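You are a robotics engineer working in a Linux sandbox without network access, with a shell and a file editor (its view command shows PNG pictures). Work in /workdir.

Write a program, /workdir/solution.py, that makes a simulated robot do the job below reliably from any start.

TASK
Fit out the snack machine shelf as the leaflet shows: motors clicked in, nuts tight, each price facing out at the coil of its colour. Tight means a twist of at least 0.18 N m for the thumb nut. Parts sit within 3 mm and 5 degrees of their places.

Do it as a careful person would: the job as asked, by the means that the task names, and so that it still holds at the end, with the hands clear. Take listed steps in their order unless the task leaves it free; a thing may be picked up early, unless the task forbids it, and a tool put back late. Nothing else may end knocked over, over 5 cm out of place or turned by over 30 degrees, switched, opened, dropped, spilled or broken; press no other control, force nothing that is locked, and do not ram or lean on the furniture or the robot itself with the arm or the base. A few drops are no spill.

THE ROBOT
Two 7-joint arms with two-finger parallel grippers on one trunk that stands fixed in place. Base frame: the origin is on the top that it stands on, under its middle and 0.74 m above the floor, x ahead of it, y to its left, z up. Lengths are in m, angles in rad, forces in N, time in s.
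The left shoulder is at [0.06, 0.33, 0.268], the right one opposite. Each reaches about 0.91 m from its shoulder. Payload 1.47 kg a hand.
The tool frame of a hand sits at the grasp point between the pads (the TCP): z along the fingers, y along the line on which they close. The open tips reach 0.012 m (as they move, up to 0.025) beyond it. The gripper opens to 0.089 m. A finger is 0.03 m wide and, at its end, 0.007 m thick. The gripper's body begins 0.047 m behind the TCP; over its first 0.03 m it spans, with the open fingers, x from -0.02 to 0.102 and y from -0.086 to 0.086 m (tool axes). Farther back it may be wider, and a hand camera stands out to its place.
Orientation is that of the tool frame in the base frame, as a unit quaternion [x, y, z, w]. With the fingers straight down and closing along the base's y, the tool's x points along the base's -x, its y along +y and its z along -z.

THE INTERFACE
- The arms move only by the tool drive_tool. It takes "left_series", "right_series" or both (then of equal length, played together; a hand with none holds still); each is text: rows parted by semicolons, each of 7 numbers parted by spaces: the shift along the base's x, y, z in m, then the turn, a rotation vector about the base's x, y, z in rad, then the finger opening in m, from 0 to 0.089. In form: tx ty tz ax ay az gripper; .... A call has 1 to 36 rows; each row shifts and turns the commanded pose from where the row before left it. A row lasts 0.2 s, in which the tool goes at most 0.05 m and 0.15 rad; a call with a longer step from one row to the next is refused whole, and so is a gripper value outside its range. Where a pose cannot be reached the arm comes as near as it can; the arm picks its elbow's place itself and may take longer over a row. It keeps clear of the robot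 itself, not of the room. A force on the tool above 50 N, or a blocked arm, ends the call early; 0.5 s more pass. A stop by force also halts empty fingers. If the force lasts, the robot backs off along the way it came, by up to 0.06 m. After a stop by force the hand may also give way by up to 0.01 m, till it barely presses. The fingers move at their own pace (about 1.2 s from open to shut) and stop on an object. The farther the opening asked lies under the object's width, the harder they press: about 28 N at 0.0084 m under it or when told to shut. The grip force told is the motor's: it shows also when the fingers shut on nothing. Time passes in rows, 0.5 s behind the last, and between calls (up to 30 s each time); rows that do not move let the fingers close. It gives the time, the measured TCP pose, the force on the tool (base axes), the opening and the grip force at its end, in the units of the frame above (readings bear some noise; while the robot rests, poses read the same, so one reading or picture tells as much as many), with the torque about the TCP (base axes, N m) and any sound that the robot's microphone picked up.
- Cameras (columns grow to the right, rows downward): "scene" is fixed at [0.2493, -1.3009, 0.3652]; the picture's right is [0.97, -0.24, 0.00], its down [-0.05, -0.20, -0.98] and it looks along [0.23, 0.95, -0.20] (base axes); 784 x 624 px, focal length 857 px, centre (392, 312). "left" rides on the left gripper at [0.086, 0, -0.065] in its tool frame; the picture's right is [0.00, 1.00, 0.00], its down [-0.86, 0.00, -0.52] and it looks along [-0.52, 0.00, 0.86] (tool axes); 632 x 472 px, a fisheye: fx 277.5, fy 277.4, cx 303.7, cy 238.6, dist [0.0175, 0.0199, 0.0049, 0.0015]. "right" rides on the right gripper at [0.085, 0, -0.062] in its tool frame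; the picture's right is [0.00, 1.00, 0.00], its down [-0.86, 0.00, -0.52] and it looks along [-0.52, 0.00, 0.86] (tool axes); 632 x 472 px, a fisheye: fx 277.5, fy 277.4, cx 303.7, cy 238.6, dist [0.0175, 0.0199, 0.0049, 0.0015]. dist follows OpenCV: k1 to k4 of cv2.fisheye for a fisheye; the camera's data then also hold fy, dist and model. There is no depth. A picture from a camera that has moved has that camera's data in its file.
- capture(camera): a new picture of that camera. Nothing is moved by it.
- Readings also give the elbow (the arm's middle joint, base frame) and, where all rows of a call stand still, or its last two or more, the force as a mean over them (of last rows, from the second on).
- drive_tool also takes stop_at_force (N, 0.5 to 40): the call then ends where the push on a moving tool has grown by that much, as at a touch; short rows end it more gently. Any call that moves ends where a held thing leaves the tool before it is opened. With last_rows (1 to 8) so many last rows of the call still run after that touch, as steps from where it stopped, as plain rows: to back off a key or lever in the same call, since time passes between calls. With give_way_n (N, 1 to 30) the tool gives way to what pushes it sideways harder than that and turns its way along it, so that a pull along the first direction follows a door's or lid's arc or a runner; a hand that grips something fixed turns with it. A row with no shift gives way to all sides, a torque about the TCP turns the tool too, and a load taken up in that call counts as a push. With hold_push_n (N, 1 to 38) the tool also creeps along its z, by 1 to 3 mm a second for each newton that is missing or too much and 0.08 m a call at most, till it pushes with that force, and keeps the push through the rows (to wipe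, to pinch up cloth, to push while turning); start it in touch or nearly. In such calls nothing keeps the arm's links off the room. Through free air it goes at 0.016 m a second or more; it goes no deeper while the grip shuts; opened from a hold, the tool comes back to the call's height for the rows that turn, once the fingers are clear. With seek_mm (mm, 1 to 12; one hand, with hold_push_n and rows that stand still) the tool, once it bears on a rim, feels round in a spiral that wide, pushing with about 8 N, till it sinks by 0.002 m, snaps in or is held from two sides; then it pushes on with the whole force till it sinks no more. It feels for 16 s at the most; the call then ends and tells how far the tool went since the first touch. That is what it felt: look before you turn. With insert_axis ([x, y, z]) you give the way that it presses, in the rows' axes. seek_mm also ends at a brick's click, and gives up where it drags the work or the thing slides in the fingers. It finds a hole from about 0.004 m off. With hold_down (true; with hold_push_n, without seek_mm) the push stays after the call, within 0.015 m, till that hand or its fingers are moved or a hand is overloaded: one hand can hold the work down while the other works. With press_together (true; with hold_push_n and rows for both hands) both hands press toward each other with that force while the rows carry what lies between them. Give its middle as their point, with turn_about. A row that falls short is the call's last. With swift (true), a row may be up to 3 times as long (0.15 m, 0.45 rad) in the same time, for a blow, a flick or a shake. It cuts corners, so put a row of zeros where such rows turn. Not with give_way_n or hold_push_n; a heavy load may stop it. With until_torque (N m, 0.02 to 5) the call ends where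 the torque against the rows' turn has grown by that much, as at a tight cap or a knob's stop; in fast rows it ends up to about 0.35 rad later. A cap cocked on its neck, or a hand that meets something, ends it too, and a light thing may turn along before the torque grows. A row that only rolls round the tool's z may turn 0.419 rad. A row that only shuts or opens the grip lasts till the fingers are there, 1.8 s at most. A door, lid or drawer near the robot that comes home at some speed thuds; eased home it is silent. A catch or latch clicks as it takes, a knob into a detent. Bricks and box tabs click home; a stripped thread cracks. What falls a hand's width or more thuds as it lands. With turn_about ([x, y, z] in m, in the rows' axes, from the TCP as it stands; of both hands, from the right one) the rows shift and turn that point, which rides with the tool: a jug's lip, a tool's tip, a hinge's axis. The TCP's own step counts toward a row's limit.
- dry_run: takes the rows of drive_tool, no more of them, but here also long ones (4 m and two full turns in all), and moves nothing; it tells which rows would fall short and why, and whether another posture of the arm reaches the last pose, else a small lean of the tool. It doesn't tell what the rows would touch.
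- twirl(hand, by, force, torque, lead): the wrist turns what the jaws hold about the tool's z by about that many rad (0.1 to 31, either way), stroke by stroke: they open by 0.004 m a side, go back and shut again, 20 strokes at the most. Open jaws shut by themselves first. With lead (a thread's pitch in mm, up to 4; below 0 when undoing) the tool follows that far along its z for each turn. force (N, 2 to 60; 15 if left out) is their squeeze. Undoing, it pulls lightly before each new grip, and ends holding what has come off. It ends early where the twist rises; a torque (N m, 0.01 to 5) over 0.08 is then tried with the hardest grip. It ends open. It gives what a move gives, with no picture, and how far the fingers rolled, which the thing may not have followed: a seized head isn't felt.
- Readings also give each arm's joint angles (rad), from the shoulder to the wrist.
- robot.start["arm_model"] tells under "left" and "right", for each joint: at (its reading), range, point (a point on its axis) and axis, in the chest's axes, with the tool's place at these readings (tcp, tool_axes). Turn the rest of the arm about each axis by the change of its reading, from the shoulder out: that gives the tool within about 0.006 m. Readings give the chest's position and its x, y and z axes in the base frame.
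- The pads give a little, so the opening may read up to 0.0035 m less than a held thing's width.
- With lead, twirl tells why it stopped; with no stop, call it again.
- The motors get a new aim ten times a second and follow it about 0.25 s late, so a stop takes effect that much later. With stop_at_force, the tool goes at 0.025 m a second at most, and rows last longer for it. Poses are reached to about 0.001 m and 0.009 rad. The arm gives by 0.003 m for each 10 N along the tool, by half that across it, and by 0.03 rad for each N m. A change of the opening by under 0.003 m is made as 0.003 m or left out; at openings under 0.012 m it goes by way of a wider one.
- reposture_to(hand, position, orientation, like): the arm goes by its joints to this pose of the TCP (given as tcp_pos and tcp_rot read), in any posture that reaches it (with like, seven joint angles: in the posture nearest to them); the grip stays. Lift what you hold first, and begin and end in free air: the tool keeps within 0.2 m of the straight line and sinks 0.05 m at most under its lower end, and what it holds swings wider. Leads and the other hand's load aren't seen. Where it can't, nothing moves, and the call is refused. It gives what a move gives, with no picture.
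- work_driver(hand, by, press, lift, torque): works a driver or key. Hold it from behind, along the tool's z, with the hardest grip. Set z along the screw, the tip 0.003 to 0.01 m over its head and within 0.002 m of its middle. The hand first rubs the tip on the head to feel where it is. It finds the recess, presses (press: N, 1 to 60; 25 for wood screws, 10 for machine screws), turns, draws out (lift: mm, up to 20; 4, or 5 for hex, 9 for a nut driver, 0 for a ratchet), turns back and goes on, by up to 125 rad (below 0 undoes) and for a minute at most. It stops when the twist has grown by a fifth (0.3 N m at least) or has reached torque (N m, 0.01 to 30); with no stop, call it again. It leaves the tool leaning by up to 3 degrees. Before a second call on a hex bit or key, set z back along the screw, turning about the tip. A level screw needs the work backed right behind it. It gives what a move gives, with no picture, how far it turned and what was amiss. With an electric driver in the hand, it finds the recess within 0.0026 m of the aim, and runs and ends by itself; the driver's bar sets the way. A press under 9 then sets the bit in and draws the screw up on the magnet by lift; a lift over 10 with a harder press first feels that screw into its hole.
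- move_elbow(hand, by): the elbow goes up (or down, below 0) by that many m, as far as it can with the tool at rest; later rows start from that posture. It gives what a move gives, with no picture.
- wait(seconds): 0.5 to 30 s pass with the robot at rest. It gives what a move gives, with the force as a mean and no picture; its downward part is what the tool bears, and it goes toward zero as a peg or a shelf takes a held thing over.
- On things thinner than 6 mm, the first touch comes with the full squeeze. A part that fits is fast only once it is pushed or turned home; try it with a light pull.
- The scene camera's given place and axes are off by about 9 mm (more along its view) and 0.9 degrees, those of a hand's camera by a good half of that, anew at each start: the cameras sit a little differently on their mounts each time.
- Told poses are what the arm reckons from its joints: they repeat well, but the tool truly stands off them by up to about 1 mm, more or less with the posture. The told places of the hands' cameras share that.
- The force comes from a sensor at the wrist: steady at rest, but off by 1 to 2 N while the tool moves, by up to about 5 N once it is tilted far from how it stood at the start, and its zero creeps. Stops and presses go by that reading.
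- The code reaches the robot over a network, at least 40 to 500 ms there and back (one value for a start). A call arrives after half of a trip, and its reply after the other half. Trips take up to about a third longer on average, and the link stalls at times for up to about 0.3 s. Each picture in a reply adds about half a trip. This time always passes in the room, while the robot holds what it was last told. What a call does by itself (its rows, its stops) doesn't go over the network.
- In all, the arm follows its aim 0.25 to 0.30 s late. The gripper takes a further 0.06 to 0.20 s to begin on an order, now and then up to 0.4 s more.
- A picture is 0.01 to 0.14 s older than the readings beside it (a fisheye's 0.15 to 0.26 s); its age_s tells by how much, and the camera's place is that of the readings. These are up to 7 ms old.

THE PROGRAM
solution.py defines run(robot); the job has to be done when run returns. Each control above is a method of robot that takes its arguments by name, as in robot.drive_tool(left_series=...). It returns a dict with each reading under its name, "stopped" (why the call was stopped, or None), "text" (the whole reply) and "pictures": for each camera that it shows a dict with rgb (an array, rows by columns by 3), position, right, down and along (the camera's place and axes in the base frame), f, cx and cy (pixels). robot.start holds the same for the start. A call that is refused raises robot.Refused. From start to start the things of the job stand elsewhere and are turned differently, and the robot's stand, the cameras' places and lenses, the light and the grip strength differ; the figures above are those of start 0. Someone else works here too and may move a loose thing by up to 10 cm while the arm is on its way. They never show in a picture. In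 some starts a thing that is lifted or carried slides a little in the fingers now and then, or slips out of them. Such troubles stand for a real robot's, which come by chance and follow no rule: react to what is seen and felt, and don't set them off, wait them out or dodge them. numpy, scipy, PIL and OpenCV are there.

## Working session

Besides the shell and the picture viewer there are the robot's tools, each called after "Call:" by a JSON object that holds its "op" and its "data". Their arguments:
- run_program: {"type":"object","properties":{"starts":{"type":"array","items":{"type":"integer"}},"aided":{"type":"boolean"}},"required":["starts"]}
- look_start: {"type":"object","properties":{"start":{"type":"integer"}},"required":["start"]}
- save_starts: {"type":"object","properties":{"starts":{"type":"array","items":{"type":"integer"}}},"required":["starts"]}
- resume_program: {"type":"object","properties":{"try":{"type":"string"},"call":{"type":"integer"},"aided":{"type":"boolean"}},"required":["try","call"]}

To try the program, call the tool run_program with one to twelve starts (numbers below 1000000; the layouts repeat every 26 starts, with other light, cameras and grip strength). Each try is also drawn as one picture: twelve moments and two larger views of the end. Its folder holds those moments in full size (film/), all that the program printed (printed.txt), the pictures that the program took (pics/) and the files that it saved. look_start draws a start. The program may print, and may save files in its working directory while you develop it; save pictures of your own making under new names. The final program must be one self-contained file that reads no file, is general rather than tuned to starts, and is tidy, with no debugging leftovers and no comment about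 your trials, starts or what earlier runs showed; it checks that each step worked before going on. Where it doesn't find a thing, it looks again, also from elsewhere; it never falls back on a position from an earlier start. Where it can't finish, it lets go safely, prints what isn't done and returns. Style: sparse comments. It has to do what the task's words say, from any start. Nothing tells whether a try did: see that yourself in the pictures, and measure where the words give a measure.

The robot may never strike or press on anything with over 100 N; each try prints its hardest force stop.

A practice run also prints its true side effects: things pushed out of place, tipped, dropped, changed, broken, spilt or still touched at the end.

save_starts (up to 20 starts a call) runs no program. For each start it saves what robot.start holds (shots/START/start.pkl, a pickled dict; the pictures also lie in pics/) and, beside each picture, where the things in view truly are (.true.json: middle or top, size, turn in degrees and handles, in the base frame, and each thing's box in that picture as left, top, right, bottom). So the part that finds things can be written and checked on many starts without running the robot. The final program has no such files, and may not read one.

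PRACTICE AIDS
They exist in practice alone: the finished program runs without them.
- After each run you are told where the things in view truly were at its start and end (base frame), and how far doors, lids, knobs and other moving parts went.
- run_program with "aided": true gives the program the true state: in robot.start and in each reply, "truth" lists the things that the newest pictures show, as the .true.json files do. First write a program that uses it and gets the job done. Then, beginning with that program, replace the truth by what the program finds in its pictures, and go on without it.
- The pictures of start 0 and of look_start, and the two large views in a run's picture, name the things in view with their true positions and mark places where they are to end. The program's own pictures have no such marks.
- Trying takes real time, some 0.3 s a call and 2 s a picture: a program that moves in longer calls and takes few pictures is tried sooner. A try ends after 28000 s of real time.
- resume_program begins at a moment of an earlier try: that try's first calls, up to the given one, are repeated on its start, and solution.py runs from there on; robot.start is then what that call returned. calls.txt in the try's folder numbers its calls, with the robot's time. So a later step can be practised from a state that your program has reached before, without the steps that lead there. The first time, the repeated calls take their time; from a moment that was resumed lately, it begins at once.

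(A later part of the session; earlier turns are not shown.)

```bash
cd /workdir && cat src/j_act.py
```

```text
# ---------------------------------------------------------------- handling a part

PUSH = {DIVIDER: 8, MOTOR: 5, COVER: 8, NUT: 3, **{kind: 4 for kind in COILS.values()}, **{kind: 12 for kind in TAGS.values()}}


class Errand:
    """One arm takes a part and puts it down again, on the table or in its seat."""

    def __init__(self, table, thing, put):
        self.table, self.thing, self.kind, self.arm, self.put, self.pick = table, thing, thing.kind, put.arm, put, put.pick
        self.anchored, self.returns = put is put.pick, 0
        self.patience = 1 if thing.kind in THIN else 3 if thing.kind is NUT else 2
        self.slack = {MOTOR: 0.004, NUT: 0.0015}.get(thing.kind, 0.0023)

    def blame(self, penalty):
        key = self.arm, self.pick.grasp
        self.thing.failures[key] = self.thing.failures.get(key, 0) + penalty

    def size_up(self):
        """Goes to the part and checks that it and its neighbours are still where they were."""
        table, thing, arm, pick = self.table, self.thing, self.arm, self.pick
        self.blame(1.5)
        table.make_way(arm, [pick.q, self.put.q])
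        arm.travel(table.around(arm), pick.poised, arm.nearby(pick.poised, pick.q), max(pick.gape, 0.05))
        self.blame(-1.5)
        view = table.snap(arm)
        if not table.refit(thing, view):
            table.lose(thing, view)
        table.audit(view, thing)
        if any(t.lost for t in table.parts) or apart(self.kind, thing.pose, pick.pose) > 0.006:
            raise Snag('something has moved')
        pick.pose = thing.pose

    def holding(self):
        width = self.pick.grasp.width
        return max(0.5 * width, width - 0.004) < self.arm.read('opening') < width + 0.003

    def grip(self):
        """Closes the fingers on the part; if they miss it, backs off. Tells whether they have it."""
        arm, pick = self.arm, self.pick
        arm.sounds = ''
        arm.set_jaw(pick.gape)
        if arm.close_in(pick.tool, pick.tool[:3, 2], 0.02, 5) < 0.0025:
            arm.set_jaw(0.0)
            if self.holding():
                return True
        self.blame(2)
        arm.set_jaw(max(pick.gape, min(arm.read('opening') + 0.006, 0.089)))
        arm.glide(pick.poised, 0.015)
        return False

    def take(self):
        table, thing, arm, pick = self.table, self.thing, self.arm, self.pick
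        thing.haunts = [thing.pose, self.put.pose]
        if not self.grip():
            table.lose(thing)
            raise Snag('the grasp missed')
        off = untwist(inv(arm.pose) @ pick.tool) * (1, 0, 1, 0, 1, 0)
        thing.pose, thing.arm, thing.tilted, arm.load = twist(off) @ inv(pick.grasp.pose), arm, False, thing
        if not self.anchored and arm.feel([moved(arm.aim, 0.012 * Z)], 14):
            self.blame(4)
            self.anchored = True
            raise Snag('it is stuck')

    def take_over(self, giver):
        """Takes the part out of the other hand."""
        table, thing, arm, pick = self.table, self.thing, self.arm, self.pick
        table.gauge_load(table.snap(giver.arm))
        giver.arm.glide(pick.pose @ inv(thing.pose), 0.015)
        giver.blame(1)
        self.blame(1)
        arm.travel(table.around(arm), pick.poised, arm.nearby(pick.poised, pick.q), pick.gape)
        if not (giver.holding() and self.grip()):
            raise Snag('the handover missed')
        thing.pose, thing.arm, giver.arm.load, arm.load = inv(pick.grasp.pose), arm, None, thing
        thing.haunts, self.patience = thing.haunts[:1] + [self.put.pose], 0
        giver.withdraw()
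        table.make_way(arm, [self.put.q])

    def bring(self):
        arm, put = self.arm, self.put
        self.blame(1)
        arm.travel(self.table.around(arm), put.hover, arm.nearby(put.hover, put.q))
        self.blame(-1)

    def let_go(self, pose):
        self.thing.pose, self.thing.arm, self.arm.load = pose, None, None
        self.withdraw()

    def withdraw(self):
        arm = self.arm
        arm.set_jaw(max(self.put.gape, min(arm.read('opening'), 0.089)))
        arm.follow(between(arm.aim, arm.aim @ shift(0, 0, -0.015), 0.005)
                   + between(arm.aim @ shift(0, 0, -0.015), arm.aim @ shift(0, 0, -self.put.back), 0.02))
        arm.set_jaw(max(self.put.gape, 0.05))

    def lower(self, seat, push, thorough):
        """Lowers the part into a seat or, with none, onto its rest. Gives the tool's goal and how far short it caught."""
        table, arm, put = self.table, self.arm, self.put
        side = table.side_view(arm) if thorough else None
        view, target = table.snap(arm), put.pose
        if not self.holding():
            raise Snag('it has slipped out')
        table.gauge_load(view, side)
        if seat is not None:
            table.gauge_shelf(view)
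            target = min((table.shelf.pose @ seat @ twin for twin in self.kind.twins), key=lambda T: norm(untwist(inv(T) @ put.pose)[3:]))
        goal = target @ inv(self.thing.pose) @ inv(twist(view.error))
        arm.glide(moved(goal, put.lift * Z), 0.015)
        short = arm.close_in(goal, -Z, min(self.kind.rise, put.lift - 0.012), push, 0.003)
        for _ in range(2):
            aside = (arm.pose - goal)[:3, 3] * (1, 1, 0)
            if short > self.slack and 0.0006 < norm(aside) < 0.003:
                beside = moved(arm.aim, 0.0007 * unit(aside))
                arm.feel([beside, moved(beside, -(short + 0.003) * Z)], push, 0.002)
                short = (arm.pose - goal)[2, 3]
        return goal, short

    def back_up(self, goal):
        self.arm.glide(moved(self.arm.aim, ((goal - self.arm.aim)[2, 3] + self.put.lift) * Z), 0.01)

    def set_down(self):
        for attempt in range(3):
            goal, short = self.lower(None, 3, attempt > 0)
            if short < 0.003 or attempt == 2:
                break
            self.back_up(goal)
        self.thing.haunts.append(self.put.pose)
        if short >= 0.003 or self.put.topples:
            self.table.lose(self.thing)
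        self.let_go(self.put.pose)

    def give_up(self):
        """Frees the hand: takes the part back to where it came from, unless it has fallen or has to stay."""
        table, thing, arm, pick = self.table, self.thing, self.arm, self.pick
        arm.call('wait', seconds=1.0)
        self.returns += 1
        if self.anchored or self.returns > 3:
            if not self.anchored:
                arm.feel([moved(arm.aim, -thing.cloud[:, 2].min() * Z)], 3)
            table.lose(thing)
            self.let_go(thing.placed)
        elif arm.read('opening') < max(0.5 * pick.grasp.width, pick.grasp.width - 0.006):
            thing.pose, thing.arm, arm.load = thing.placed, None, None
            table.lose(thing)
            arm.drive([moved(arm.aim, 0.01 * Z), moved(arm.aim, 0.03 * Z)], pick.gape)
        else:
            self.put, pick.home.lift = pick.home, self.kind.rise + 0.02
            self.bring()
            self.set_down()

    def fit(self, seat):
        table, thing = self.table, self.thing
        if not self.anchored:
            self.bring()
            self.insert(moved(seat, 0.006 * Z) if self.kind is NUT else seat)
        elif self.kind is MOTOR and not self.click():
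            self.blame(4)
            raise Snag('it does not click')
        if self.kind is NUT:
            self.tighten(table.shelf.pose @ seat)
        thing.seat, thing.checked = seat, self.kind is MOTOR or self.put is self.pick
        self.let_go(table.shelf.pose @ seat)
        if not thing.checked:
            table.verify(thing, None if self.kind in THIN else table.snap(self.arm))

    def insert(self, seat):
        arm, kind = self.arm, self.kind
        for attempt in range(5):
            goal, short = self.lower(seat, PUSH[kind], attempt >= self.patience)
            if short > self.slack and attempt >= {MOTOR: 0, NUT: 0, COVER: 1}.get(kind, 2):
                arm.drive([arm.aim] * 5, hold_push_n=10, seek_mm=2 if kind in COILS.values() else 4, insert_axis=[0, 0, -1])
                short = (arm.pose - goal)[2, 3]
                if self.slack < short < 0.5 * kind.rise:
                    arm.feel([moved(arm.aim, -(short + 0.002) * Z)], PUSH[kind], 0.002)
                    short = (arm.pose - goal)[2, 3]
            if short <= self.slack and (kind is not MOTOR or self.click()):
                return
            self.back_up(goal)
        self.blame(4)
        raise Snag('it does not go in')

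    def click(self):
        """Presses ever harder until the catch is heard. The aim goes deep, since a stretched arm is soft."""
        arm = self.arm
        for force in (20, 32, 40):
            if 'snap' not in arm.sounds:
                arm.feel([moved(arm.aim, -force * 0.0013 * Z)], force, 0.002)
                arm.drive(between(arm.aim, moved(arm.aim, max((arm.pose - arm.aim)[2, 3], 0) * Z), 0.004))
        self.anchored |= 'snap' in arm.sounds
        return 'snap' in arm.sounds

    def tighten(self, seated):
        """Turns the nut down a few strokes at a time, setting the hand back on the stud's axis in between."""
        arm, self.anchored = self.arm, True
        self.thing.haunts = [moved(seated, rise * Z) for rise in (0, 0.003, 0.006)]
        home = np.r_[arm.pose[:2, 3], seated[2, 3] + 0.008 + tip(self.pick.grasp.width)]
        for _ in range(8):
            stopped = arm.call('twirl', hand=arm.name, by=9, force=20, torque=0.25, lead=1.0) or ''
            arm.catch_up(True)
            if 'torque asked' in stopped:
                return
            if arm.read('opening') < 0.028:
                break
            arm.jaw = min(float(arm.read('opening')), 0.039)
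            arm.feel([hanging(home, heading(arm.pose))], 8, 0.002)
        raise Snag('the nut does not get tight')
```

```bash
cd /workdir && cat src/k_job.py src/d_parts.py
```

```text
# ---------------------------------------------------------------- the job

STEPS = [(kind, shift(*np.array(place) * MM)) for kind, place in (
    *((DIVIDER, (x, -19.3, FLOOR)) for x in (-36, 36)),
    *((MOTOR, (x, 105.7, FLOOR)) for x in LANES.values()),
    *((COILS[colour], (x, 64, 6)) for colour, x in LANES.items()),
    (COVER, (0, STUD_Y, POST_TOP)),
    *((NUT, (x, STUD_Y, 67)) for x in (-36, 36)),
    *((TAGS[colour], (x, POCKET_Y, 9.5)) for colour, x in LANES.items()))]


class Job:
    def __init__(self, robot):
        self.table, self.errands = Table(robot), []

    def pending(self):
        return [(kind, seat) for kind, seat in STEPS
                if not any(t.checked and np.array_equal(t.seat, seat) for t in self.table.parts)]

    def find_lost(self):
        if self.table.shelf.lost:
            self.table.follow_shelf()
        for thing in self.table.parts:
            if thing.lost:
                self.table.locate(thing, thing.middle)
                self.table.follow_stands()

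    def heed_pops(self):
        """A coil that jams can lever its motor out of the catch; that motor has to be clicked in again."""
        for errand in self.errands:
            if errand.kind in COILS.values() and 'pop' in errand.arm.sounds:
                motor = min((t for t in self.table.parts if t.kind is MOTOR), key=lambda t: norm(t.middle - errand.put.pose[:3, 3]))
                motor.seat, motor.checked, motor.failures, errand.arm.sounds = None, False, {}, ''

    def plan(self, kind, seat):
        """The next errand toward a seat, and whether it ends there."""
        seated = self.table.shelf.pose @ seat
        loose = [t for t in self.table.parts if t.kind is kind and t.seat is None]
        for thing in sorted(loose, key=lambda t: tilt(t.pose, seated) + norm(t.middle - seated[:3, 3]) + 0.1 * sum(t.failures.values())):
            planner, (off, angle) = Planner(self.table, thing), misfit(kind, thing.pose, seated)
            stays = angle < 0.2 and (kind is NUT and off < 0.0078 or kind is MOTOR and off < 0.004 and sum(thing.failures.values()) < 4)
            put, final = (planner.in_place(), True) if stays else planner.next_move(seated)
            if put:
                return Errand(self.table, thing, put), final
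        for thing in loose:
            thing.failures[None] = thing.failures.get(None, 0) + 0.1
            self.table.lose(thing)
        raise Snag('no way to take it')

    def attempt(self, kind, seat):
        table = self.table
        self.recover()
        self.find_lost()
        for thing in [t for t in table.parts if t.kind is kind and not t.checked]:
            off, angle = misfit(kind, thing.pose, table.shelf.pose @ seat)
            if thing.seat is not None or kind not in (MOTOR, NUT) and off < 0.002 and angle < 0.05:
                thing.seat, thing.pose = seat, table.shelf.pose @ seat
                return table.verify(thing)
        errand, final = self.plan(kind, seat)
        self.errands = [errand]
        errand.size_up()
        errand.take()
        if final:
            return errand.fit(seat)
        errand.bring()
        if not errand.put.onward:
            return errand.set_down()
        taker = Errand(table, errand.thing, errand.put.onward)
        self.errands.append(taker)
        taker.take_over(errand)
        taker.fit(seat)

    def recover(self):
        for errand in self.errands:
            if errand.arm.load:
                errand.give_up()
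        for arm in self.table.arms.values():
            self.table.edge_away(arm)

    def prepare(self):
        table = self.table
        for stage in (table.survey, table.find_shelf, table.take_stock):
            things = list(table.things)
            try:
                stage()
            except Snag as snag:
                print(f'Looking round: {snag}')
                table.things = things
                self.recover()
                stage()

    def work(self):
        tries = {}
        while self.pending():
            self.heed_pops()
            kind, seat = self.pending()[0]
            tries[id(seat)] = tries.get(id(seat), 0) + 1
            if tries[id(seat)] > 14:
                raise Snag(f'the {kind.name} cannot be fitted')
            try:
                self.attempt(kind, seat)
            except Snag as snag:
                print(f'{kind.name}: {snag}')

    def stand_clear(self):
        for _ in range(5):
            try:
                self.recover()
                for arm in self.table.arms.values():
                    if arm.aim[2, 3] < 0.17:
                        arm.glide(moved(arm.aim, (0.2 - arm.aim[2, 3]) * Z))
                return
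            except Snag as snag:
                print(f'Standing clear: {snag}')


def run(robot):
    job = Job(robot)
    try:
        job.prepare()
        job.work()
    except Snag as snag:
        print(f'Stopped: {snag}')
    finally:
        job.stand_clear()
    left = [kind.name for kind, _ in job.pending()]
    print('Not done: ' + ', '.join(left) if left else 'All parts are fitted.')


# ---------------------------------------------------------------- the parts (mm)

WOOD, DARK, BLACK, GREY, STEEL, WHITE, IVORY, BLUE, RED, YELLOW, GREEN = range(11)
UNSEEN = 255
LANES = {RED: -72, YELLOW: 0, GREEN: 72}
TURNS = {RED: 4, YELLOW: 5, GREEN: 7}
NAMES = {RED: 'red', YELLOW: 'yellow', GREEN: 'green'}
FLOOR, STUD_Y, POST_TOP, POCKET_Y = 5.8, 101.9, 63.5, -120.4


def tip(opening):
    """How far the finger tips reach beyond the TCP."""
    return (np.sqrt(55 ** 2 - (opening / MM / 2 - 9) ** 2) - 30.5) * MM


def hand_boxes(opening):
    o, t = opening / MM / 2, tip(opening) / MM
    finger = [((-15.6, 15.6), (o, o + 7), (t - 39, t - 2)), ((-13.6, 13.6), (o, o + 7), (t - 2, t)),
              ((-7.7, 7.7), (o, o + 14), (t - 39, t - 7.3)),
              ((-17, 17), (max(o - 16, 0), o + 22), (-50, t - 37)), ((-12, 12), (0, o + 36), (-60, min(t - 50, -36)))]
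    body = [((-22, 22), (-64 - 0.55 * o, 64 + 0.55 * o), (-82, -45)), ((-42, 42), (-55, 55), (-160, -75)),
            ((20, 105), (-19, 19), (-135, -44)), ((-66, -20), (-26, 26), (-135, -86))]
    return np.array(finger + [(x, (-y[1], -y[0]), z) for x, y, z in finger] + body) * MM


def finger_shape(opening):
    o, t = opening / MM / 2, tip(opening) / MM
    plate = [(s * x, z) for s in (1, -1) for x, z in ((13.6, t), (15.6, t - 2), (15.6, t - 39))]
    return Shape([solid for s in (1, -1) for solid in (
        prism(plate, 1, (s * (o + 0.2), s * (o + 7)), BLACK),
        box((-7.7, 7.7), (s * (o + 7), s * (o + 13.9)), (t - 39, t - 7.3), BLACK))], 2.0)


class Grasp:
    def __init__(self, pose, width, gapes, cost, firm):
        self.pose, self.width, self.gapes, self.cost, self.firm = pose, width * MM, np.array(gapes) * MM, cost, firm


def pinches(point, across, toward, leans, width, depth, spares=(20, 12, 7), cost=0.0, firm=False):
    """Grasps that close along across at a point, their tips depth beyond it. Firm ones may fit the part."""
    found = []
    for lean, sense in itertools.product(np.radians(leans), (1, -1)):
        axes = np.c_[np.cross(sense * across, toward), sense * across, toward]
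        pose = shift(*np.array(point) * MM) @ turn(across, lean) @ frame(axes)
        found.append(Grasp(pose @ shift(0, 0, depth * MM - tip(width * MM)), width,
                           [np.clip(width + s, 12.5, 88) for s in spares], cost + firm * 2 * abs(lean), firm))
    return found


def resting(shape, down):
    T = frame(Rotation.align_vectors([-Z], [down])[0].as_matrix())
    return moved(T, (0, 0, -carry(T, shape.corners)[:, 2].min()))


def centred(shape, rest):
    return moved(rest, carry(rest, shape.middle) * (-1, -1, 0))


def turns_about(point, axes, angles):
    centre = shift(*np.array(point) * MM)
    return [centre @ turn(axis, angle) @ inv(centre) for axis in axes for angle in np.radians(angles)]


class Kind:
    """A shape with the ways it can lie, be held and be mistaken. The rise takes it clear of its seat."""

    def __init__(self, name, colour, shape, downs=(-Z,), grasps=(), twins=(0.0,), rise=0.0, mixups=()):
        self.name, self.colour, self.shape, self.grasps, self.rise = name, colour, shape, list(grasps), rise * MM
        self.rests = [resting(shape, np.array(down, float)) for down in downs]
        self.twins, self.mixups = [turn(Z, angle) for angle in twins], list(mixups)
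        self.hull = shape.cloud[ConvexHull(shape.cloud).vertices]
        self.bounds = np.stack([shape.cloud.min(0), shape.cloud.max(0)], 1)
        marked = shape.patches[shape.patch_colours == colour]
        self.mark, self.mark_size = marked.mean(0), np.sort(np.ptp(marked, axis=0))[1] * 0.6

    def foot(self, pose):
        return carry(pose, self.shape.corners)[:, 2].min()


def shelf_kind():
    solids = [box((-108.2, 108.2), (-126, 123), (0, FLOOR), DARK), box((-108.2, 108.2), (123, 126), (0, 17), DARK),
              box((-108.2, 108.2), (-126, -114.4), (FLOOR, 9.1), DARK),
              box((-108.2, 108.2), (71.9, 75.9), (FLOOR, 23.2), DARK)]
    solids += [box(xs, (71.9, 75.9), (23.2, 37.2), DARK) for xs in ((-108.2, -78), (-66, -6), (6, 66), (78, 108.2))]
    for s in (1, -1):
        solids.append(box((s * 108.2, s * 111), (-126, 123), (0, 37), DARK))
        for x in LANES.values():
            edge = POCKET_Y + s * 5.8
            solids += [
                prism(ring(2.8, 8, (x + s * 12, 103.8)), 2, (FLOOR, 13), STEEL),
                prism([(x + s * u, z) for u, z in ((26.5, 9.1), (26.5, 20.2), (24.6, 20.2), (23.5, 17.7), (23.5, 9.1))],
                      1, (-126, -114.4), DARK),
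                prism([(edge - s * v, z) for v, z in ((0, 9.1), (0, 20.2), (1.8, 20.2), (2.9, 17.7), (2.9, 9.1))],
                      0, (x - 26.5, x + 26.5), DARK)]
        for x, ys in itertools.product((-36, 36), ((-110.45, -102.4), (64, 71.9))):
            cheek = ((5.35, FLOOR), (5.35, 29.1), (3.8, 29.1), (2.46, 25.4), (2.46, FLOOR))
            solids.append(prism([(x + s * u, z) for u, z in cheek], 1, ys, DARK))
        solids += [prism(ring(7, 6, (s * 36, STUD_Y), 0.5), 2, (FLOOR, POST_TOP), STEEL),
                   prism(ring(2.8, 12, (s * 36, STUD_Y)), 2, (POST_TOP, 76), STEEL),
                   box((s * 30.65, s * 41.35), (-114.1, -110.45), (FLOOR, 29.1), DARK)]
    return Kind('shelf', DARK, Shape(solids), mixups=turns_about((0, 0, 0), [Z], (90, 180, 270)))


def divider_kind():
    outline = [(-90.25, 0), (-90.25, 35.5), (-66.25, 56), (90.25, 56), (90.25, 0)]
    grasps = []
    for y in (0, -25, 25, -50, 50, 70):
        grasps += pinches((0, y, 45), X, -Z, (0, -15, 15, -30, 30), 4, 11, cost=abs(y) / 25, firm=True)
    for y in (0, -25, 25, -48, 48, 70):
        grasps += pinches((0, y, 28), Z, X, (0, 180), 56, 1.6, cost=abs(y) / 50)
        grasps += pinches((0, y, 8), X, Z, (0,), 4, 8, cost=1 + abs(y) / 50)
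    grasps += pinches((0, 82, 28), X, -Y, (0,), 4, 8, cost=2.0) + pinches((0, -82, 20), X, Y, (0,), 4, 8, cost=2.0)
    return Kind('divider', GREY, Shape([prism(outline, 0, (-2, 2), GREY)]), (-Z, X, -X), grasps, rise=26,
                mixups=turns_about((0, 0, 28), np.eye(3), [180]))


def motor_kind():
    solids = [box((-20, 20), (-15, 12), (0, 11), BLUE), box((-19.8, 19.8), (-11.8, 11.8), (11, 56.8), BLUE),
              box((-17, 17), (-9, 9), (56.8, 57.1), WHITE), box((-14, 14), (-27, -11.8), (11, 19), IVORY)]
    solids += [prism([(s * x, z) for x, z in ((14, 19), (14, 44), (5.9, 44), (4.4, 41), (4.4, 19))],
                     1, (-27, -11.8), IVORY) for s in (1, -1)]
    around = range(0, 360, 15)
    grasps = pinches((0, 0, 51), Y, -Z, (0,), 24, 5.5, firm=True)
    grasps += pinches((0, 0, 30), X, -Z, around, 40, 8, (24, 14, 8))
    grasps += pinches((0, 0, 44), X, -Z, around, 40, 8, (24, 14, 8), cost=0.6)
    grasps += pinches((0, -7.5, 28), Y, -Z, around, 39, 4, (24, 14, 8), cost=0.8)
    grasps += pinches((0, 0, 28.5), Z, X, range(0, 360, 30), 57, 6, cost=1.0)
    grasps += pinches((0, 0, 53), Y, -Z, (-12, 12), 24, 4.5, cost=2.0, firm=True)
    grasps += pinches((0, -7, 32), X, -Z, (30, 45, 60), 40, 8, (24, 14, 8), cost=0.3)
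    return Kind('motor', BLUE, Shape(solids, 2.0), (-Z, -Y, Y, X, -X, Z), grasps, rise=14,
                mixups=turns_about((0, 0, 28.5), np.eye(3), [180]))


def coil_kind(colour):
    pitch = 160 / TURNS[colour]

    def wire(t):
        angle = 2 * np.pi * (t + 0.75)
        return np.stack([25.5 * np.cos(angle), -4 - pitch * t, 27.2 + 25.5 * np.sin(angle)], -1)

    solids = [prism(ring(29.39, 8, (0, 27.2), 0.5), 1, (-6, 6), colour), box((-4, 4), (6, 28), (22.2, 32.2), colour)]
    grasps = []
    for t in np.arange(0.5, TURNS[colour], 1 / 24):
        point = wire(t)
        inward = unit(np.array([0, point[1], 27.2]) - point)
        if abs(point[1] + 58) < 34:
            across = unit(np.cross(wire(t + 1e-3) - wire(t - 1e-3), inward))
            firm = inward[2] < -0.85
            cost = abs(point[1] + 58) / 15 + firm * 3 * abs(inward[0])
            grasps += pinches(point, across, inward, (0,), 4, min(pitch / 4.6, 6.5), (min(pitch - 14.5, 14), 6), cost, firm)
    helix = wire(np.linspace(0.1, TURNS[colour], 44 * TURNS[colour]))
    downs = [(np.sin(a), 0, -np.cos(a)) for a in np.arange(8) * np.pi / 4]
    return Kind(NAMES[colour] + ' coil', colour, Shape(solids, 2.5, helix, 2.0), downs, grasps, rise=30,
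                mixups=turns_about((0, 0, 27.2), [Y], range(45, 360, 45)))


def cover_kind():
    solids = [box((-104, 104), (-24, 24), (0, 2.6), STEEL), box((-4, 4), (-18, 18), (2.6, 21), BLACK)]
    solids += [prism(ring(3.9, 8, (x, 0)), 2, (2.6, 2.8), STEEL) for x in (-36, 36)]
    grasps = pinches((0, 0, 13), X, -Z, (0,), 8, 8, firm=True)
    grasps += pinches((0, 0, 16), X, -Z, (-15, 15, -30, 30), 8, 5, firm=True)
    grasps += pinches((0, 0, 16), Y, -Z, (0, -15, 15, -30, 30), 36, 5, cost=1.5, firm=True)
    for x in (-25, 25):
        grasps += pinches((x, 0, 1.3), Y, Z, (0, -30, 30), 48, 5, cost=1.0)
    return Kind('cover', STEEL, Shape(solids), (-Z, (0.19, 0, 1), (0, 0.7, 1)), grasps, (0, np.pi), rise=16)


def nut_kind():
    solids = [prism(ring(12.2, 24), 2, (4, 16), BLACK), prism(ring(8, 16), 2, (0, 4), BLACK)]
    grasps = []
    for angle in np.radians(range(0, 180, 30)):
        across = np.array([np.cos(angle), np.sin(angle), 0])
        grasps += pinches((0, 0, 10), across, -Z, (0,), 24, 5, firm=True)
        grasps += pinches((0, 0, 9), across, -Z, (-35, 35), 24, 0) + pinches((0, 0, 7.8), across, -Z, (-145, 145), 24, 0)
    return Kind('thumb nut', BLACK, Shape(solids, 2.0), (-Z, Z, X), grasps, np.arange(12) * np.pi / 6, rise=8,
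                mixups=turns_about((0, 0, 8), [X], [180]))


def tag_kind(colour):
    solids = [box((-23, 23), (-2.4, 2.4), (0, 32), colour), box((-18, 18), (-2.6, -2.4), (14, 29), WHITE)]
    grasps = pinches((0, 0, 25), Y, -Z, (0,), 4.8, 6, firm=True)
    grasps += pinches((0, 0, 27), Y, -Z, (-20, 20), 4.8, 5, firm=True)
    for x, leans in ((-8, (30, 38)), (8, (-30, -38))):
        grasps += pinches((x, 0, 27.5), Y, -Z, leans, 4.8, 4.5, cost=1.0, firm=True)
    grasps += pinches((0, 0, 10), X, Y, (0, 180), 46, 2) + pinches((0, 0, 16), Z, Y, (0, 180), 32, 2, cost=1.0)
    for point, toward in (((0, 0, 6), Z), ((17, 0, 16), -X), ((-17, 0, 16), X)):
        grasps += pinches(point, Y, toward, (0,), 4.8, 5, cost=1.0)
    for point, across, width in (((0, 0, 10), X, 46), ((0, 0, 16), Z, 32)):
        grasps += pinches(point, across, Y, (0, 180), width, 0.7, cost=3.0)
        grasps += pinches(point, across, Y, (-14, 14, 166, 194), width, -1.3, cost=4.0)
    return Kind(NAMES[colour] + ' price tag', colour, Shape(solids, 2.0), (-Z, -Y, Y), grasps, rise=13,
                mixups=turns_about((0, 0, 16), np.eye(3), [180]))


@functools.lru_cache(12)
def hand_kind(millimetres):
    return Kind('hand', UNSEEN, Shape([box(*b, UNSEEN) for b in hand_boxes(millimetres * MM) / MM], 6.0))


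SHELF, DIVIDER, MOTOR, COVER, NUT = shelf_kind(), divider_kind(), motor_kind(), cover_kind(), nut_kind()
COILS = {colour: coil_kind(colour) for colour in LANES}
TAGS = {colour: tag_kind(colour) for colour in LANES}
LEAFLET = Kind('leaflet', WHITE, Shape([prism([(-96.5, 1), (53.5, 264.4), (55, 263.4), (-95, 0)], 0, (-210, 210), WHITE),
                                        box((-210, 210), (-90, 96.5), (-3, 2), STEEL)], 6.0))
LEAFLET.rests = [np.eye(4)]
THIN = (DIVIDER, *TAGS.values())
RACK = Kind('rack', WOOD, Shape([box((-42, 42), (-60, 60), (0, 4), WOOD)]
                                + [box((-42, 42), (y - 6, y + 6), (4, 22), WOOD) for y in (-50, 50)]))
HOLDER = Kind('holder', WOOD, Shape([box((-30, 30), (-72, 72), (0, 4), WOOD)]
                                    + [box((-26, 26), (y - 5.5, y + 5.5), (4, 15), WOOD) for y in (-55, 0, 55)]))
FULL_RACK = Kind('rack of dividers', GREY, Shape(RACK.shape.solids + [
    Solid(DIVIDER.shape.corners / MM + (x, 0, 8), GREY) for x in (-22, 22)]), mixups=[turn(Z, np.pi)])
PERCH = {DIVIDER: 8, **dict.fromkeys(TAGS.values(), 5)}
SLOTS = {RACK: np.array([(x, 0, 8) for x in (-22, 22)]) * MM, HOLDER: np.array([(0, y, 5) for y in (-55, 0, 55)]) * MM}
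COLUMN = Kind('column', WHITE, Shape([prism(ring(radius, 12), 2, zs, WHITE) for radius, zs in (
    (65, (0, 14)), (49, (14, 200)), (72, (200, 330)))] + [box((-95, -40), (-15, 15), (20, 60), WHITE)], 6.0))
MAST = Kind('mast', BLACK, Shape([
    prism(ring(47, 12), 2, (0, 60), BLACK), box((-128, 80), (-28, 28), (60, 116), BLACK),
    prism([(-24, 116), (24, 116), (-20, 800), (-130, 800)], 1, (-21, 21), BLACK)], 6.0))


class Thing:
    """A part at a pose in the base frame or, while an arm holds it, in that arm's tool frame."""

    def __init__(self, kind, pose):
        self.kind, self.pose = kind, pose
        self.arm = self.seat = None
        self.lost = self.tilted = self.checked = False
        self.haunts, self.failures, self.refits = [], {}, 0

    @property
    def middle(self):
        return carry(self.pose, self.kind.shape.middle)

    @property
    def placed(self):
        return self.pose if self.arm is None else self.arm.pose @ self.pose

    @property
    def cloud(self):
        return carry(self.placed, self.kind.shape.cloud)
```

```bash
cd /workdir && cat src/i_plan.py
```

```text
# ---------------------------------------------------------------- choosing how to move a part

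HANDS_APART = 0.004
MEETING_PLACES = list(itertools.product((0.25, 0.34, 0.43), (-0.08, 0.02), (0.17, 0.25)))


class Hold:
    """An arm on a part in one pose: the grasp, the joint angles, the opening that clears it and what all that costs."""

    def __init__(self, arm, grasp, pose, q, cost):
        self.arm, self.grasp, self.pose, self.q, self.cost = arm, grasp, pose, q, cost
        self.gape = self.back = self.lift = self.pick = self.reached = self.onward = None
        self.home, self.topples = self, False

    @property
    def tool(self):
        return self.pose @ self.grasp.pose

    @property
    def hand(self):
        return Thing(hand_kind(round(self.grasp.width / MM)), self.tool)

    @property
    def poised(self):
        return self.tool @ shift(0, 0, -self.back)

    @property
    def hover(self):
        return moved(self.tool, self.lift * Z)


def holds(arm, pairs, around):
    """Those pairs of a grasp and a part's pose that the arm reaches from above, the handiest first."""
    pairs = [(grasp, pose, cost) for grasp, pose, cost in pairs if (pose[2, :3] @ grasp.pose[:3, 2]) < -0.35]
    if not pairs:
        return []
    tools = np.array([pose @ grasp.pose for grasp, pose, _ in pairs])
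    joints, strains = arm.postures(tools, around)
    found = [Hold(arm, grasp, pose, q, cost + strain + 3 * (1 + T[2, 2]))
             for (grasp, pose, cost), T, q, strain in zip(pairs, tools, joints, strains) if strain < np.inf]
    return sorted(found, key=lambda hold: hold.cost)


def workable(hold, kind, around):
    """Whether the hand has room there and on its way in and out; sets the opening and adds what a tight fit costs."""
    arm, T, grasp = hold.arm, hold.tool, hold.grasp
    berth = around.berth(arm.links(hold.q))[0]
    if around.hand_gap(T, grasp.width, 0.001) < 0.0003 or berth < BERTH[0]:
        return False
    hold.cost += 12 * np.exp((BERTH[0] - berth) / 0.02)
    own = carry(inv(grasp.pose), kind.shape.cloud).T
    ways = [T, moved(T, 0.015 * Z)] + [T @ shift(0, 0, -back) for back in (0.012, 0.03, 0.055)]
    room, hold.gape = max((round(min(boxes_gap(hand_boxes(gape), own, 0.008), *(around.hand_gap(W, gape, 0.008) for W in ways)), 5),
                           gape) for gape in grasp.gapes)
    if room < 0.0007:
        return False
    backs = np.array([0.085, 0.065, 0.045])
    tools = np.array([T @ shift(0, 0, -back) for back in backs])
    joints, found = arm.chain.settle(tools, np.tile(hold.q, (3, 1)))
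    found &= (around.links_gap(arm.links(joints)) > 0.005) & [around.hand_gap(W, 0.05, 0.007) > 0.006 for W in tools]
    extra = np.maximum(arm.strain(joints) - arm.strain(hold.q[None]), 0) + 6 * (joints[:, 5] * hold.q[5] < 0) + (0, 1, 2)
    extra[~found] = np.inf
    hold.back, hold.cost = backs[extra.argmin()], hold.cost + 6 * np.exp(-room / 0.002) + extra.min()
    return hold.cost < np.inf


@functools.lru_cache(None)
def room_between(giving, taking):
    """The gap between two hands on one part, provided that both can point downward."""
    giver = carry(inv(taking.pose) @ giving.pose, hand_kind(round(giving.width / MM)).shape.cloud)
    return boxes_gap(hand_boxes(taking.gapes[-1]), giver.T, 0.02) * (abs(giving.pose[:3, 2] @ taking.pose[:3, 2]) < 0.7)


def first_workable(options, kind, arounds, count, tries=120):
    found = (hold for hold in options[:tries] if workable(hold, kind, arounds[hold.arm]))
    return sorted(itertools.islice(found, count), key=lambda hold: hold.cost)


class Planner:
    """Plans for one part, with everything else where it is now."""

    def __init__(self, table, thing):
        self.table, self.thing, self.kind = table, thing, thing.kind
        self.arounds = {arm: table.around(arm, thing, idle_arm=False) for arm in table.arms.values()}

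    def picks(self, pose, grasps, count):
        return [hold for arm, around in self.arounds.items() for hold in first_workable(
            holds(arm, [(g, pose, g.cost + self.thing.failures.get((arm, g), 0)) for g in grasps], around), self.kind, self.arounds, count)]

    def puts(self, choices):
        """Holds for putting down, from pairs of a pick and a target with its extra cost."""
        found = []
        for arm, around in self.arounds.items():
            pairs = [(pick.grasp, target, pick.cost + extra) for pick, target, extra in choices if pick.arm is arm]
            found += holds(arm, pairs, around)
        picks = {(pick.arm, pick.grasp): pick for pick, _, _ in choices}
        for put in found:
            put.pick = picks[put.arm, put.grasp]
            put.cost += 0.25 * np.abs(put.q - put.pick.q).max() + 3 * norm(put.tool[:3, 3] - put.pick.tool[:3, 3])
        return sorted(found, key=lambda hold: hold.cost)

    def portable(self, put):
        """Whether there is a way from the pick to a clear place just above the put; sets how high that is."""
        arm, around, pick = put.arm, self.arounds[put.arm], put.pick
        put.lift = next((lift for lift in np.arange(0.012, 0.12, 0.004)
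                         if around.load_gap(moved(put.pose, lift * Z), self.kind) > 0.006), 0.12) + 0.012
        q = arm.nearby(put.hover, put.q)
        return q is not None and bool(arm.route(around, pick.tool, pick.q, put.hover, q, pick.grasp.width,
                                                (self.kind, inv(pick.grasp.pose)))) and self.reachable(pick)

    def reachable(self, pick):
        if pick.pose is self.thing.pose and pick.reached is None:
            q = pick.arm.nearby(pick.poised, pick.q)
            around = self.table.around(pick.arm, idle_arm=False)
            pick.reached = q is not None and bool(pick.arm.way(around, pick.poised, q, max(pick.gape, 0.05)))
        return pick.reached is not False

    def in_place(self):
        """A hold on a part that is to stay where it is."""
        picks = sorted(self.picks(self.thing.pose, [g for g in self.kind.grasps if g.firm], 6), key=lambda hold: hold.cost)
        pick = next(filter(self.reachable, picks), None)
        if pick:
            pick.pick, pick.lift = pick, 0.0
        return pick

    def direct(self, pose, seat, count=4):
        """The best way to take the part from a pose straight to its seat, if there is one."""
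        picks = self.picks(pose, [g for g in self.kind.grasps if g.firm], 4 * count)
        puts = self.puts([(pick, seat @ twin, 0) for pick in picks for twin in self.kind.twins])
        return next(filter(self.portable, first_workable(puts, self.kind, self.arounds, 2 * count)), None)

    def seatings(self, arm, seat, count):
        """The handiest holds in which an arm puts the part in its seat."""
        pairs = [(g, seat @ twin, g.cost + self.thing.failures.get((arm, g), 0))
                 for g in self.kind.grasps if g.firm for twin in self.kind.twins[:2]]
        return first_workable(holds(arm, pairs, self.arounds[arm]), self.kind, self.arounds, count)

    def spots(self, near, seat, count):
        """Free places on the table, each as the level pose of the part's middle, and how awkward they are."""
        random, table = np.random.default_rng(int(10 * sum(self.thing.failures.values()))), self.table
        points = np.c_[near[:2] + random.normal(size=(4000, 2)) * random.choice((0.06, 0.15, 0.35), (4000, 1)), np.zeros(4000)]
        clutter = np.vstack([t.cloud for t in table.known(self.thing)])
        room = cKDTree(clutter[clutter[:, 2] < 0.15, :2]).query(points[:, :2])[0] - self.kind.shape.radius
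        reach = {arm: norm(points[:, :2] - arm.chain.shoulder[:2]) for arm in self.arounds}
        costs = {arm: min((put.cost for put in self.seatings(arm, seat, 3)), default=30) for arm in self.arounds}
        odd = np.min([((reach[arm] - 0.48) / 0.17) ** 4 + np.exp((0.25 - reach[table.other(arm)]) / 0.02) + cost
                      for arm, cost in costs.items()], axis=0) - min(costs.values())
        free = np.flatnonzero((room > 0.012) & (odd < 5) & within(table.sides, points, self.kind.shape.radius + 0.05))[:count]
        return [(planar(*points[i, :2], random.uniform(0, 2 * np.pi)), 3 * np.exp(-room[i] / 0.025) + odd[i]) for i in free]

    def useful(self, pose, seat):
        """The grasps that take the part from a pose to its seat, to a rest that is tilted less or to the other hand."""
        better = [rest for rest in self.kind.rests if tilt(rest, seat) < tilt(pose, seat) - 0.2]
        takers = [g for g in self.kind.grasps if g.firm and self.kind in (*THIN, COVER)]
        return [g for g in self.kind.grasps if self.clears_table(g, pose)
                and (g.firm or any(self.clears_table(g, rest) for rest in better)
                     or any(room_between(g, taker) >= HANDS_APART for taker in takers))]

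    def rest(self, pose, seat, worst):
        """The best way to put the part on the table, less than worst off its seated tilt, to take it on from there."""
        rests = [centred(self.kind.shape, rest) for rest in self.kind.rests if tilt(rest, seat) < worst]
        grasps = [g for g in self.kind.grasps if any(self.clears_table(g, rest) for rest in rests)]
        picks = self.picks(pose, grasps, 12)
        ways = [(pick, rest, 8 * tilt(rest, seat)) for pick in picks for rest in rests if self.clears_table(pick.grasp, rest)]
        ways = sorted(ways, key=lambda way: way[0].cost + way[2] + 3 * (1 + way[1][2, :3] @ way[0].grasp.pose[:3, 2]))[:10]
        spots = self.spots(pose[:3, 3], seat, 1800 // len(ways)) if ways else []
        puts = self.puts([(pick, spot @ rest, odd + off) for pick, rest, off in ways for spot, odd in spots])
        best, checked = None, 0
        for put in puts[:300]:
            if checked > 25 or best and put.cost > best.cost - 3:
                break
            if workable(put, self.kind, self.arounds[put.arm]):
                checked += 1
                onward = self.direct(put.pose, seat, 1) if tilt(put.pose, seat) < 0.1 else min(
                    self.picks(put.pose, self.useful(put.pose, seat), 1), key=lambda hold: hold.cost, default=None)
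                if onward and (not best or put.cost + onward.cost < best.cost) and self.portable(put):
                    best, put.cost = put, put.cost + onward.cost
        return best

    def topple(self, pose, seat):
        """A way to take the part anyhow and lean it on a free place, where it will fall over."""
        shape, spots = self.kind.shape, self.spots(pose[:3, 3], seat, 80)
        puts = self.puts([(pick, spot @ rest, odd) for pick in self.picks(pose, self.kind.grasps, 4) for side in (-0.6, 0.6)
                          for rest in [centred(shape, resting(shape, pick.grasp.pose[:3, :3] @ (0, side, 1)))] for spot, odd in spots])
        put = next(filter(self.portable, first_workable(puts, self.kind, self.arounds, 12)), None)
        if put:
            put.topples = True
        return put

    def meetings(self, pick, put):
        """Pairs of holds in mid-air, where the arm of the pick holds the part out to that of the put."""
        room, giving, taking = room_between(pick.grasp, put.grasp), pick.grasp.pose[:3, 2], put.grasp.pose[:3, 2]
        if room < HANDS_APART:
            return []
        across = unit(put.arm.chain.shoulder - pick.arm.chain.shoulder)
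        level = frame(Rotation.align_vectors([-Z, across], [unit(giving + taking), unit(giving - taking)])[0].as_matrix())
        poses = [shift(*place) @ turn(Z, yaw) @ level @ shift(*-self.kind.shape.middle) for place in MEETING_PLACES for yaw in (-0.6, 0, 0.6)]
        gives, takes = ({id(hold.pose): hold for hold in holds(arm, [(grasp, pose, cost) for pose in poses], self.arounds[arm])}
                        for arm, grasp, cost in ((pick.arm, pick.grasp, pick.cost), (put.arm, put.grasp, put.cost + 6 * np.exp(-room / 0.006))))
        return [(gives[key], takes[key], pick, put) for key in gives if key in takes]

    def handover(self, pose, seat):
        """The best way to hold the part out to the other arm, which takes it onward to its seat."""
        puts = {arm: self.seatings(self.table.other(arm), seat, 14) for arm in self.arounds}
        options = [option for pick in self.picks(pose, self.kind.grasps, 8) for put in puts[pick.arm] for option in self.meetings(pick, put)]
        upright = centred(self.kind.shape, self.kind.rests[0])
        for give, take, pick, put in sorted(options, key=lambda option: option[0].cost + option[1].cost)[:80]:
            give.pick, give.onward, put.pick = pick, put, take
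            if all(workable(a, self.kind, self.table.around(a.arm, self.thing, hold=b)) for a, b in ((take, give), (give, take))) \
                    and self.portable(give) and self.portable(put):
                homes = self.puts([(take, spot @ upright, odd) for spot, odd in self.spots(take.pose[:3, 3], seat, 300)])
                take.home = next(iter(first_workable(homes, self.kind, self.arounds, 3)), None)
                if take.home:
                    return give
        return None

    @staticmethod
    def clears_table(grasp, rest):
        T = rest @ grasp.pose
        return T[2, 2] < -0.35 and all(carry(T, corners_of(hand_boxes(opening)))[:, 2].min() > 0.0003
                                       for opening in (grasp.width, grasp.gapes[-1]))

    def next_move(self, seat):
        """A hold to put the part with, its pick beside it, and whether that puts it in its seat."""
        pose = self.thing.pose
        direct, off = self.direct(pose, seat), tilt(pose, seat)
        if direct and direct.cost < 14 or not any(self.seatings(arm, seat, 1) for arm in self.arounds):
            return direct, True
        rest = self.rest(pose, seat, max(off - 0.2, 0.1))
        if direct and (not rest or direct.cost < rest.cost + 3):
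            return direct, True
        return (rest or self.handover(pose, seat) or self.rest(pose, seat, off + 0.2) or self.rest(pose, seat, np.inf)
                or self.topple(pose, seat)), False
```

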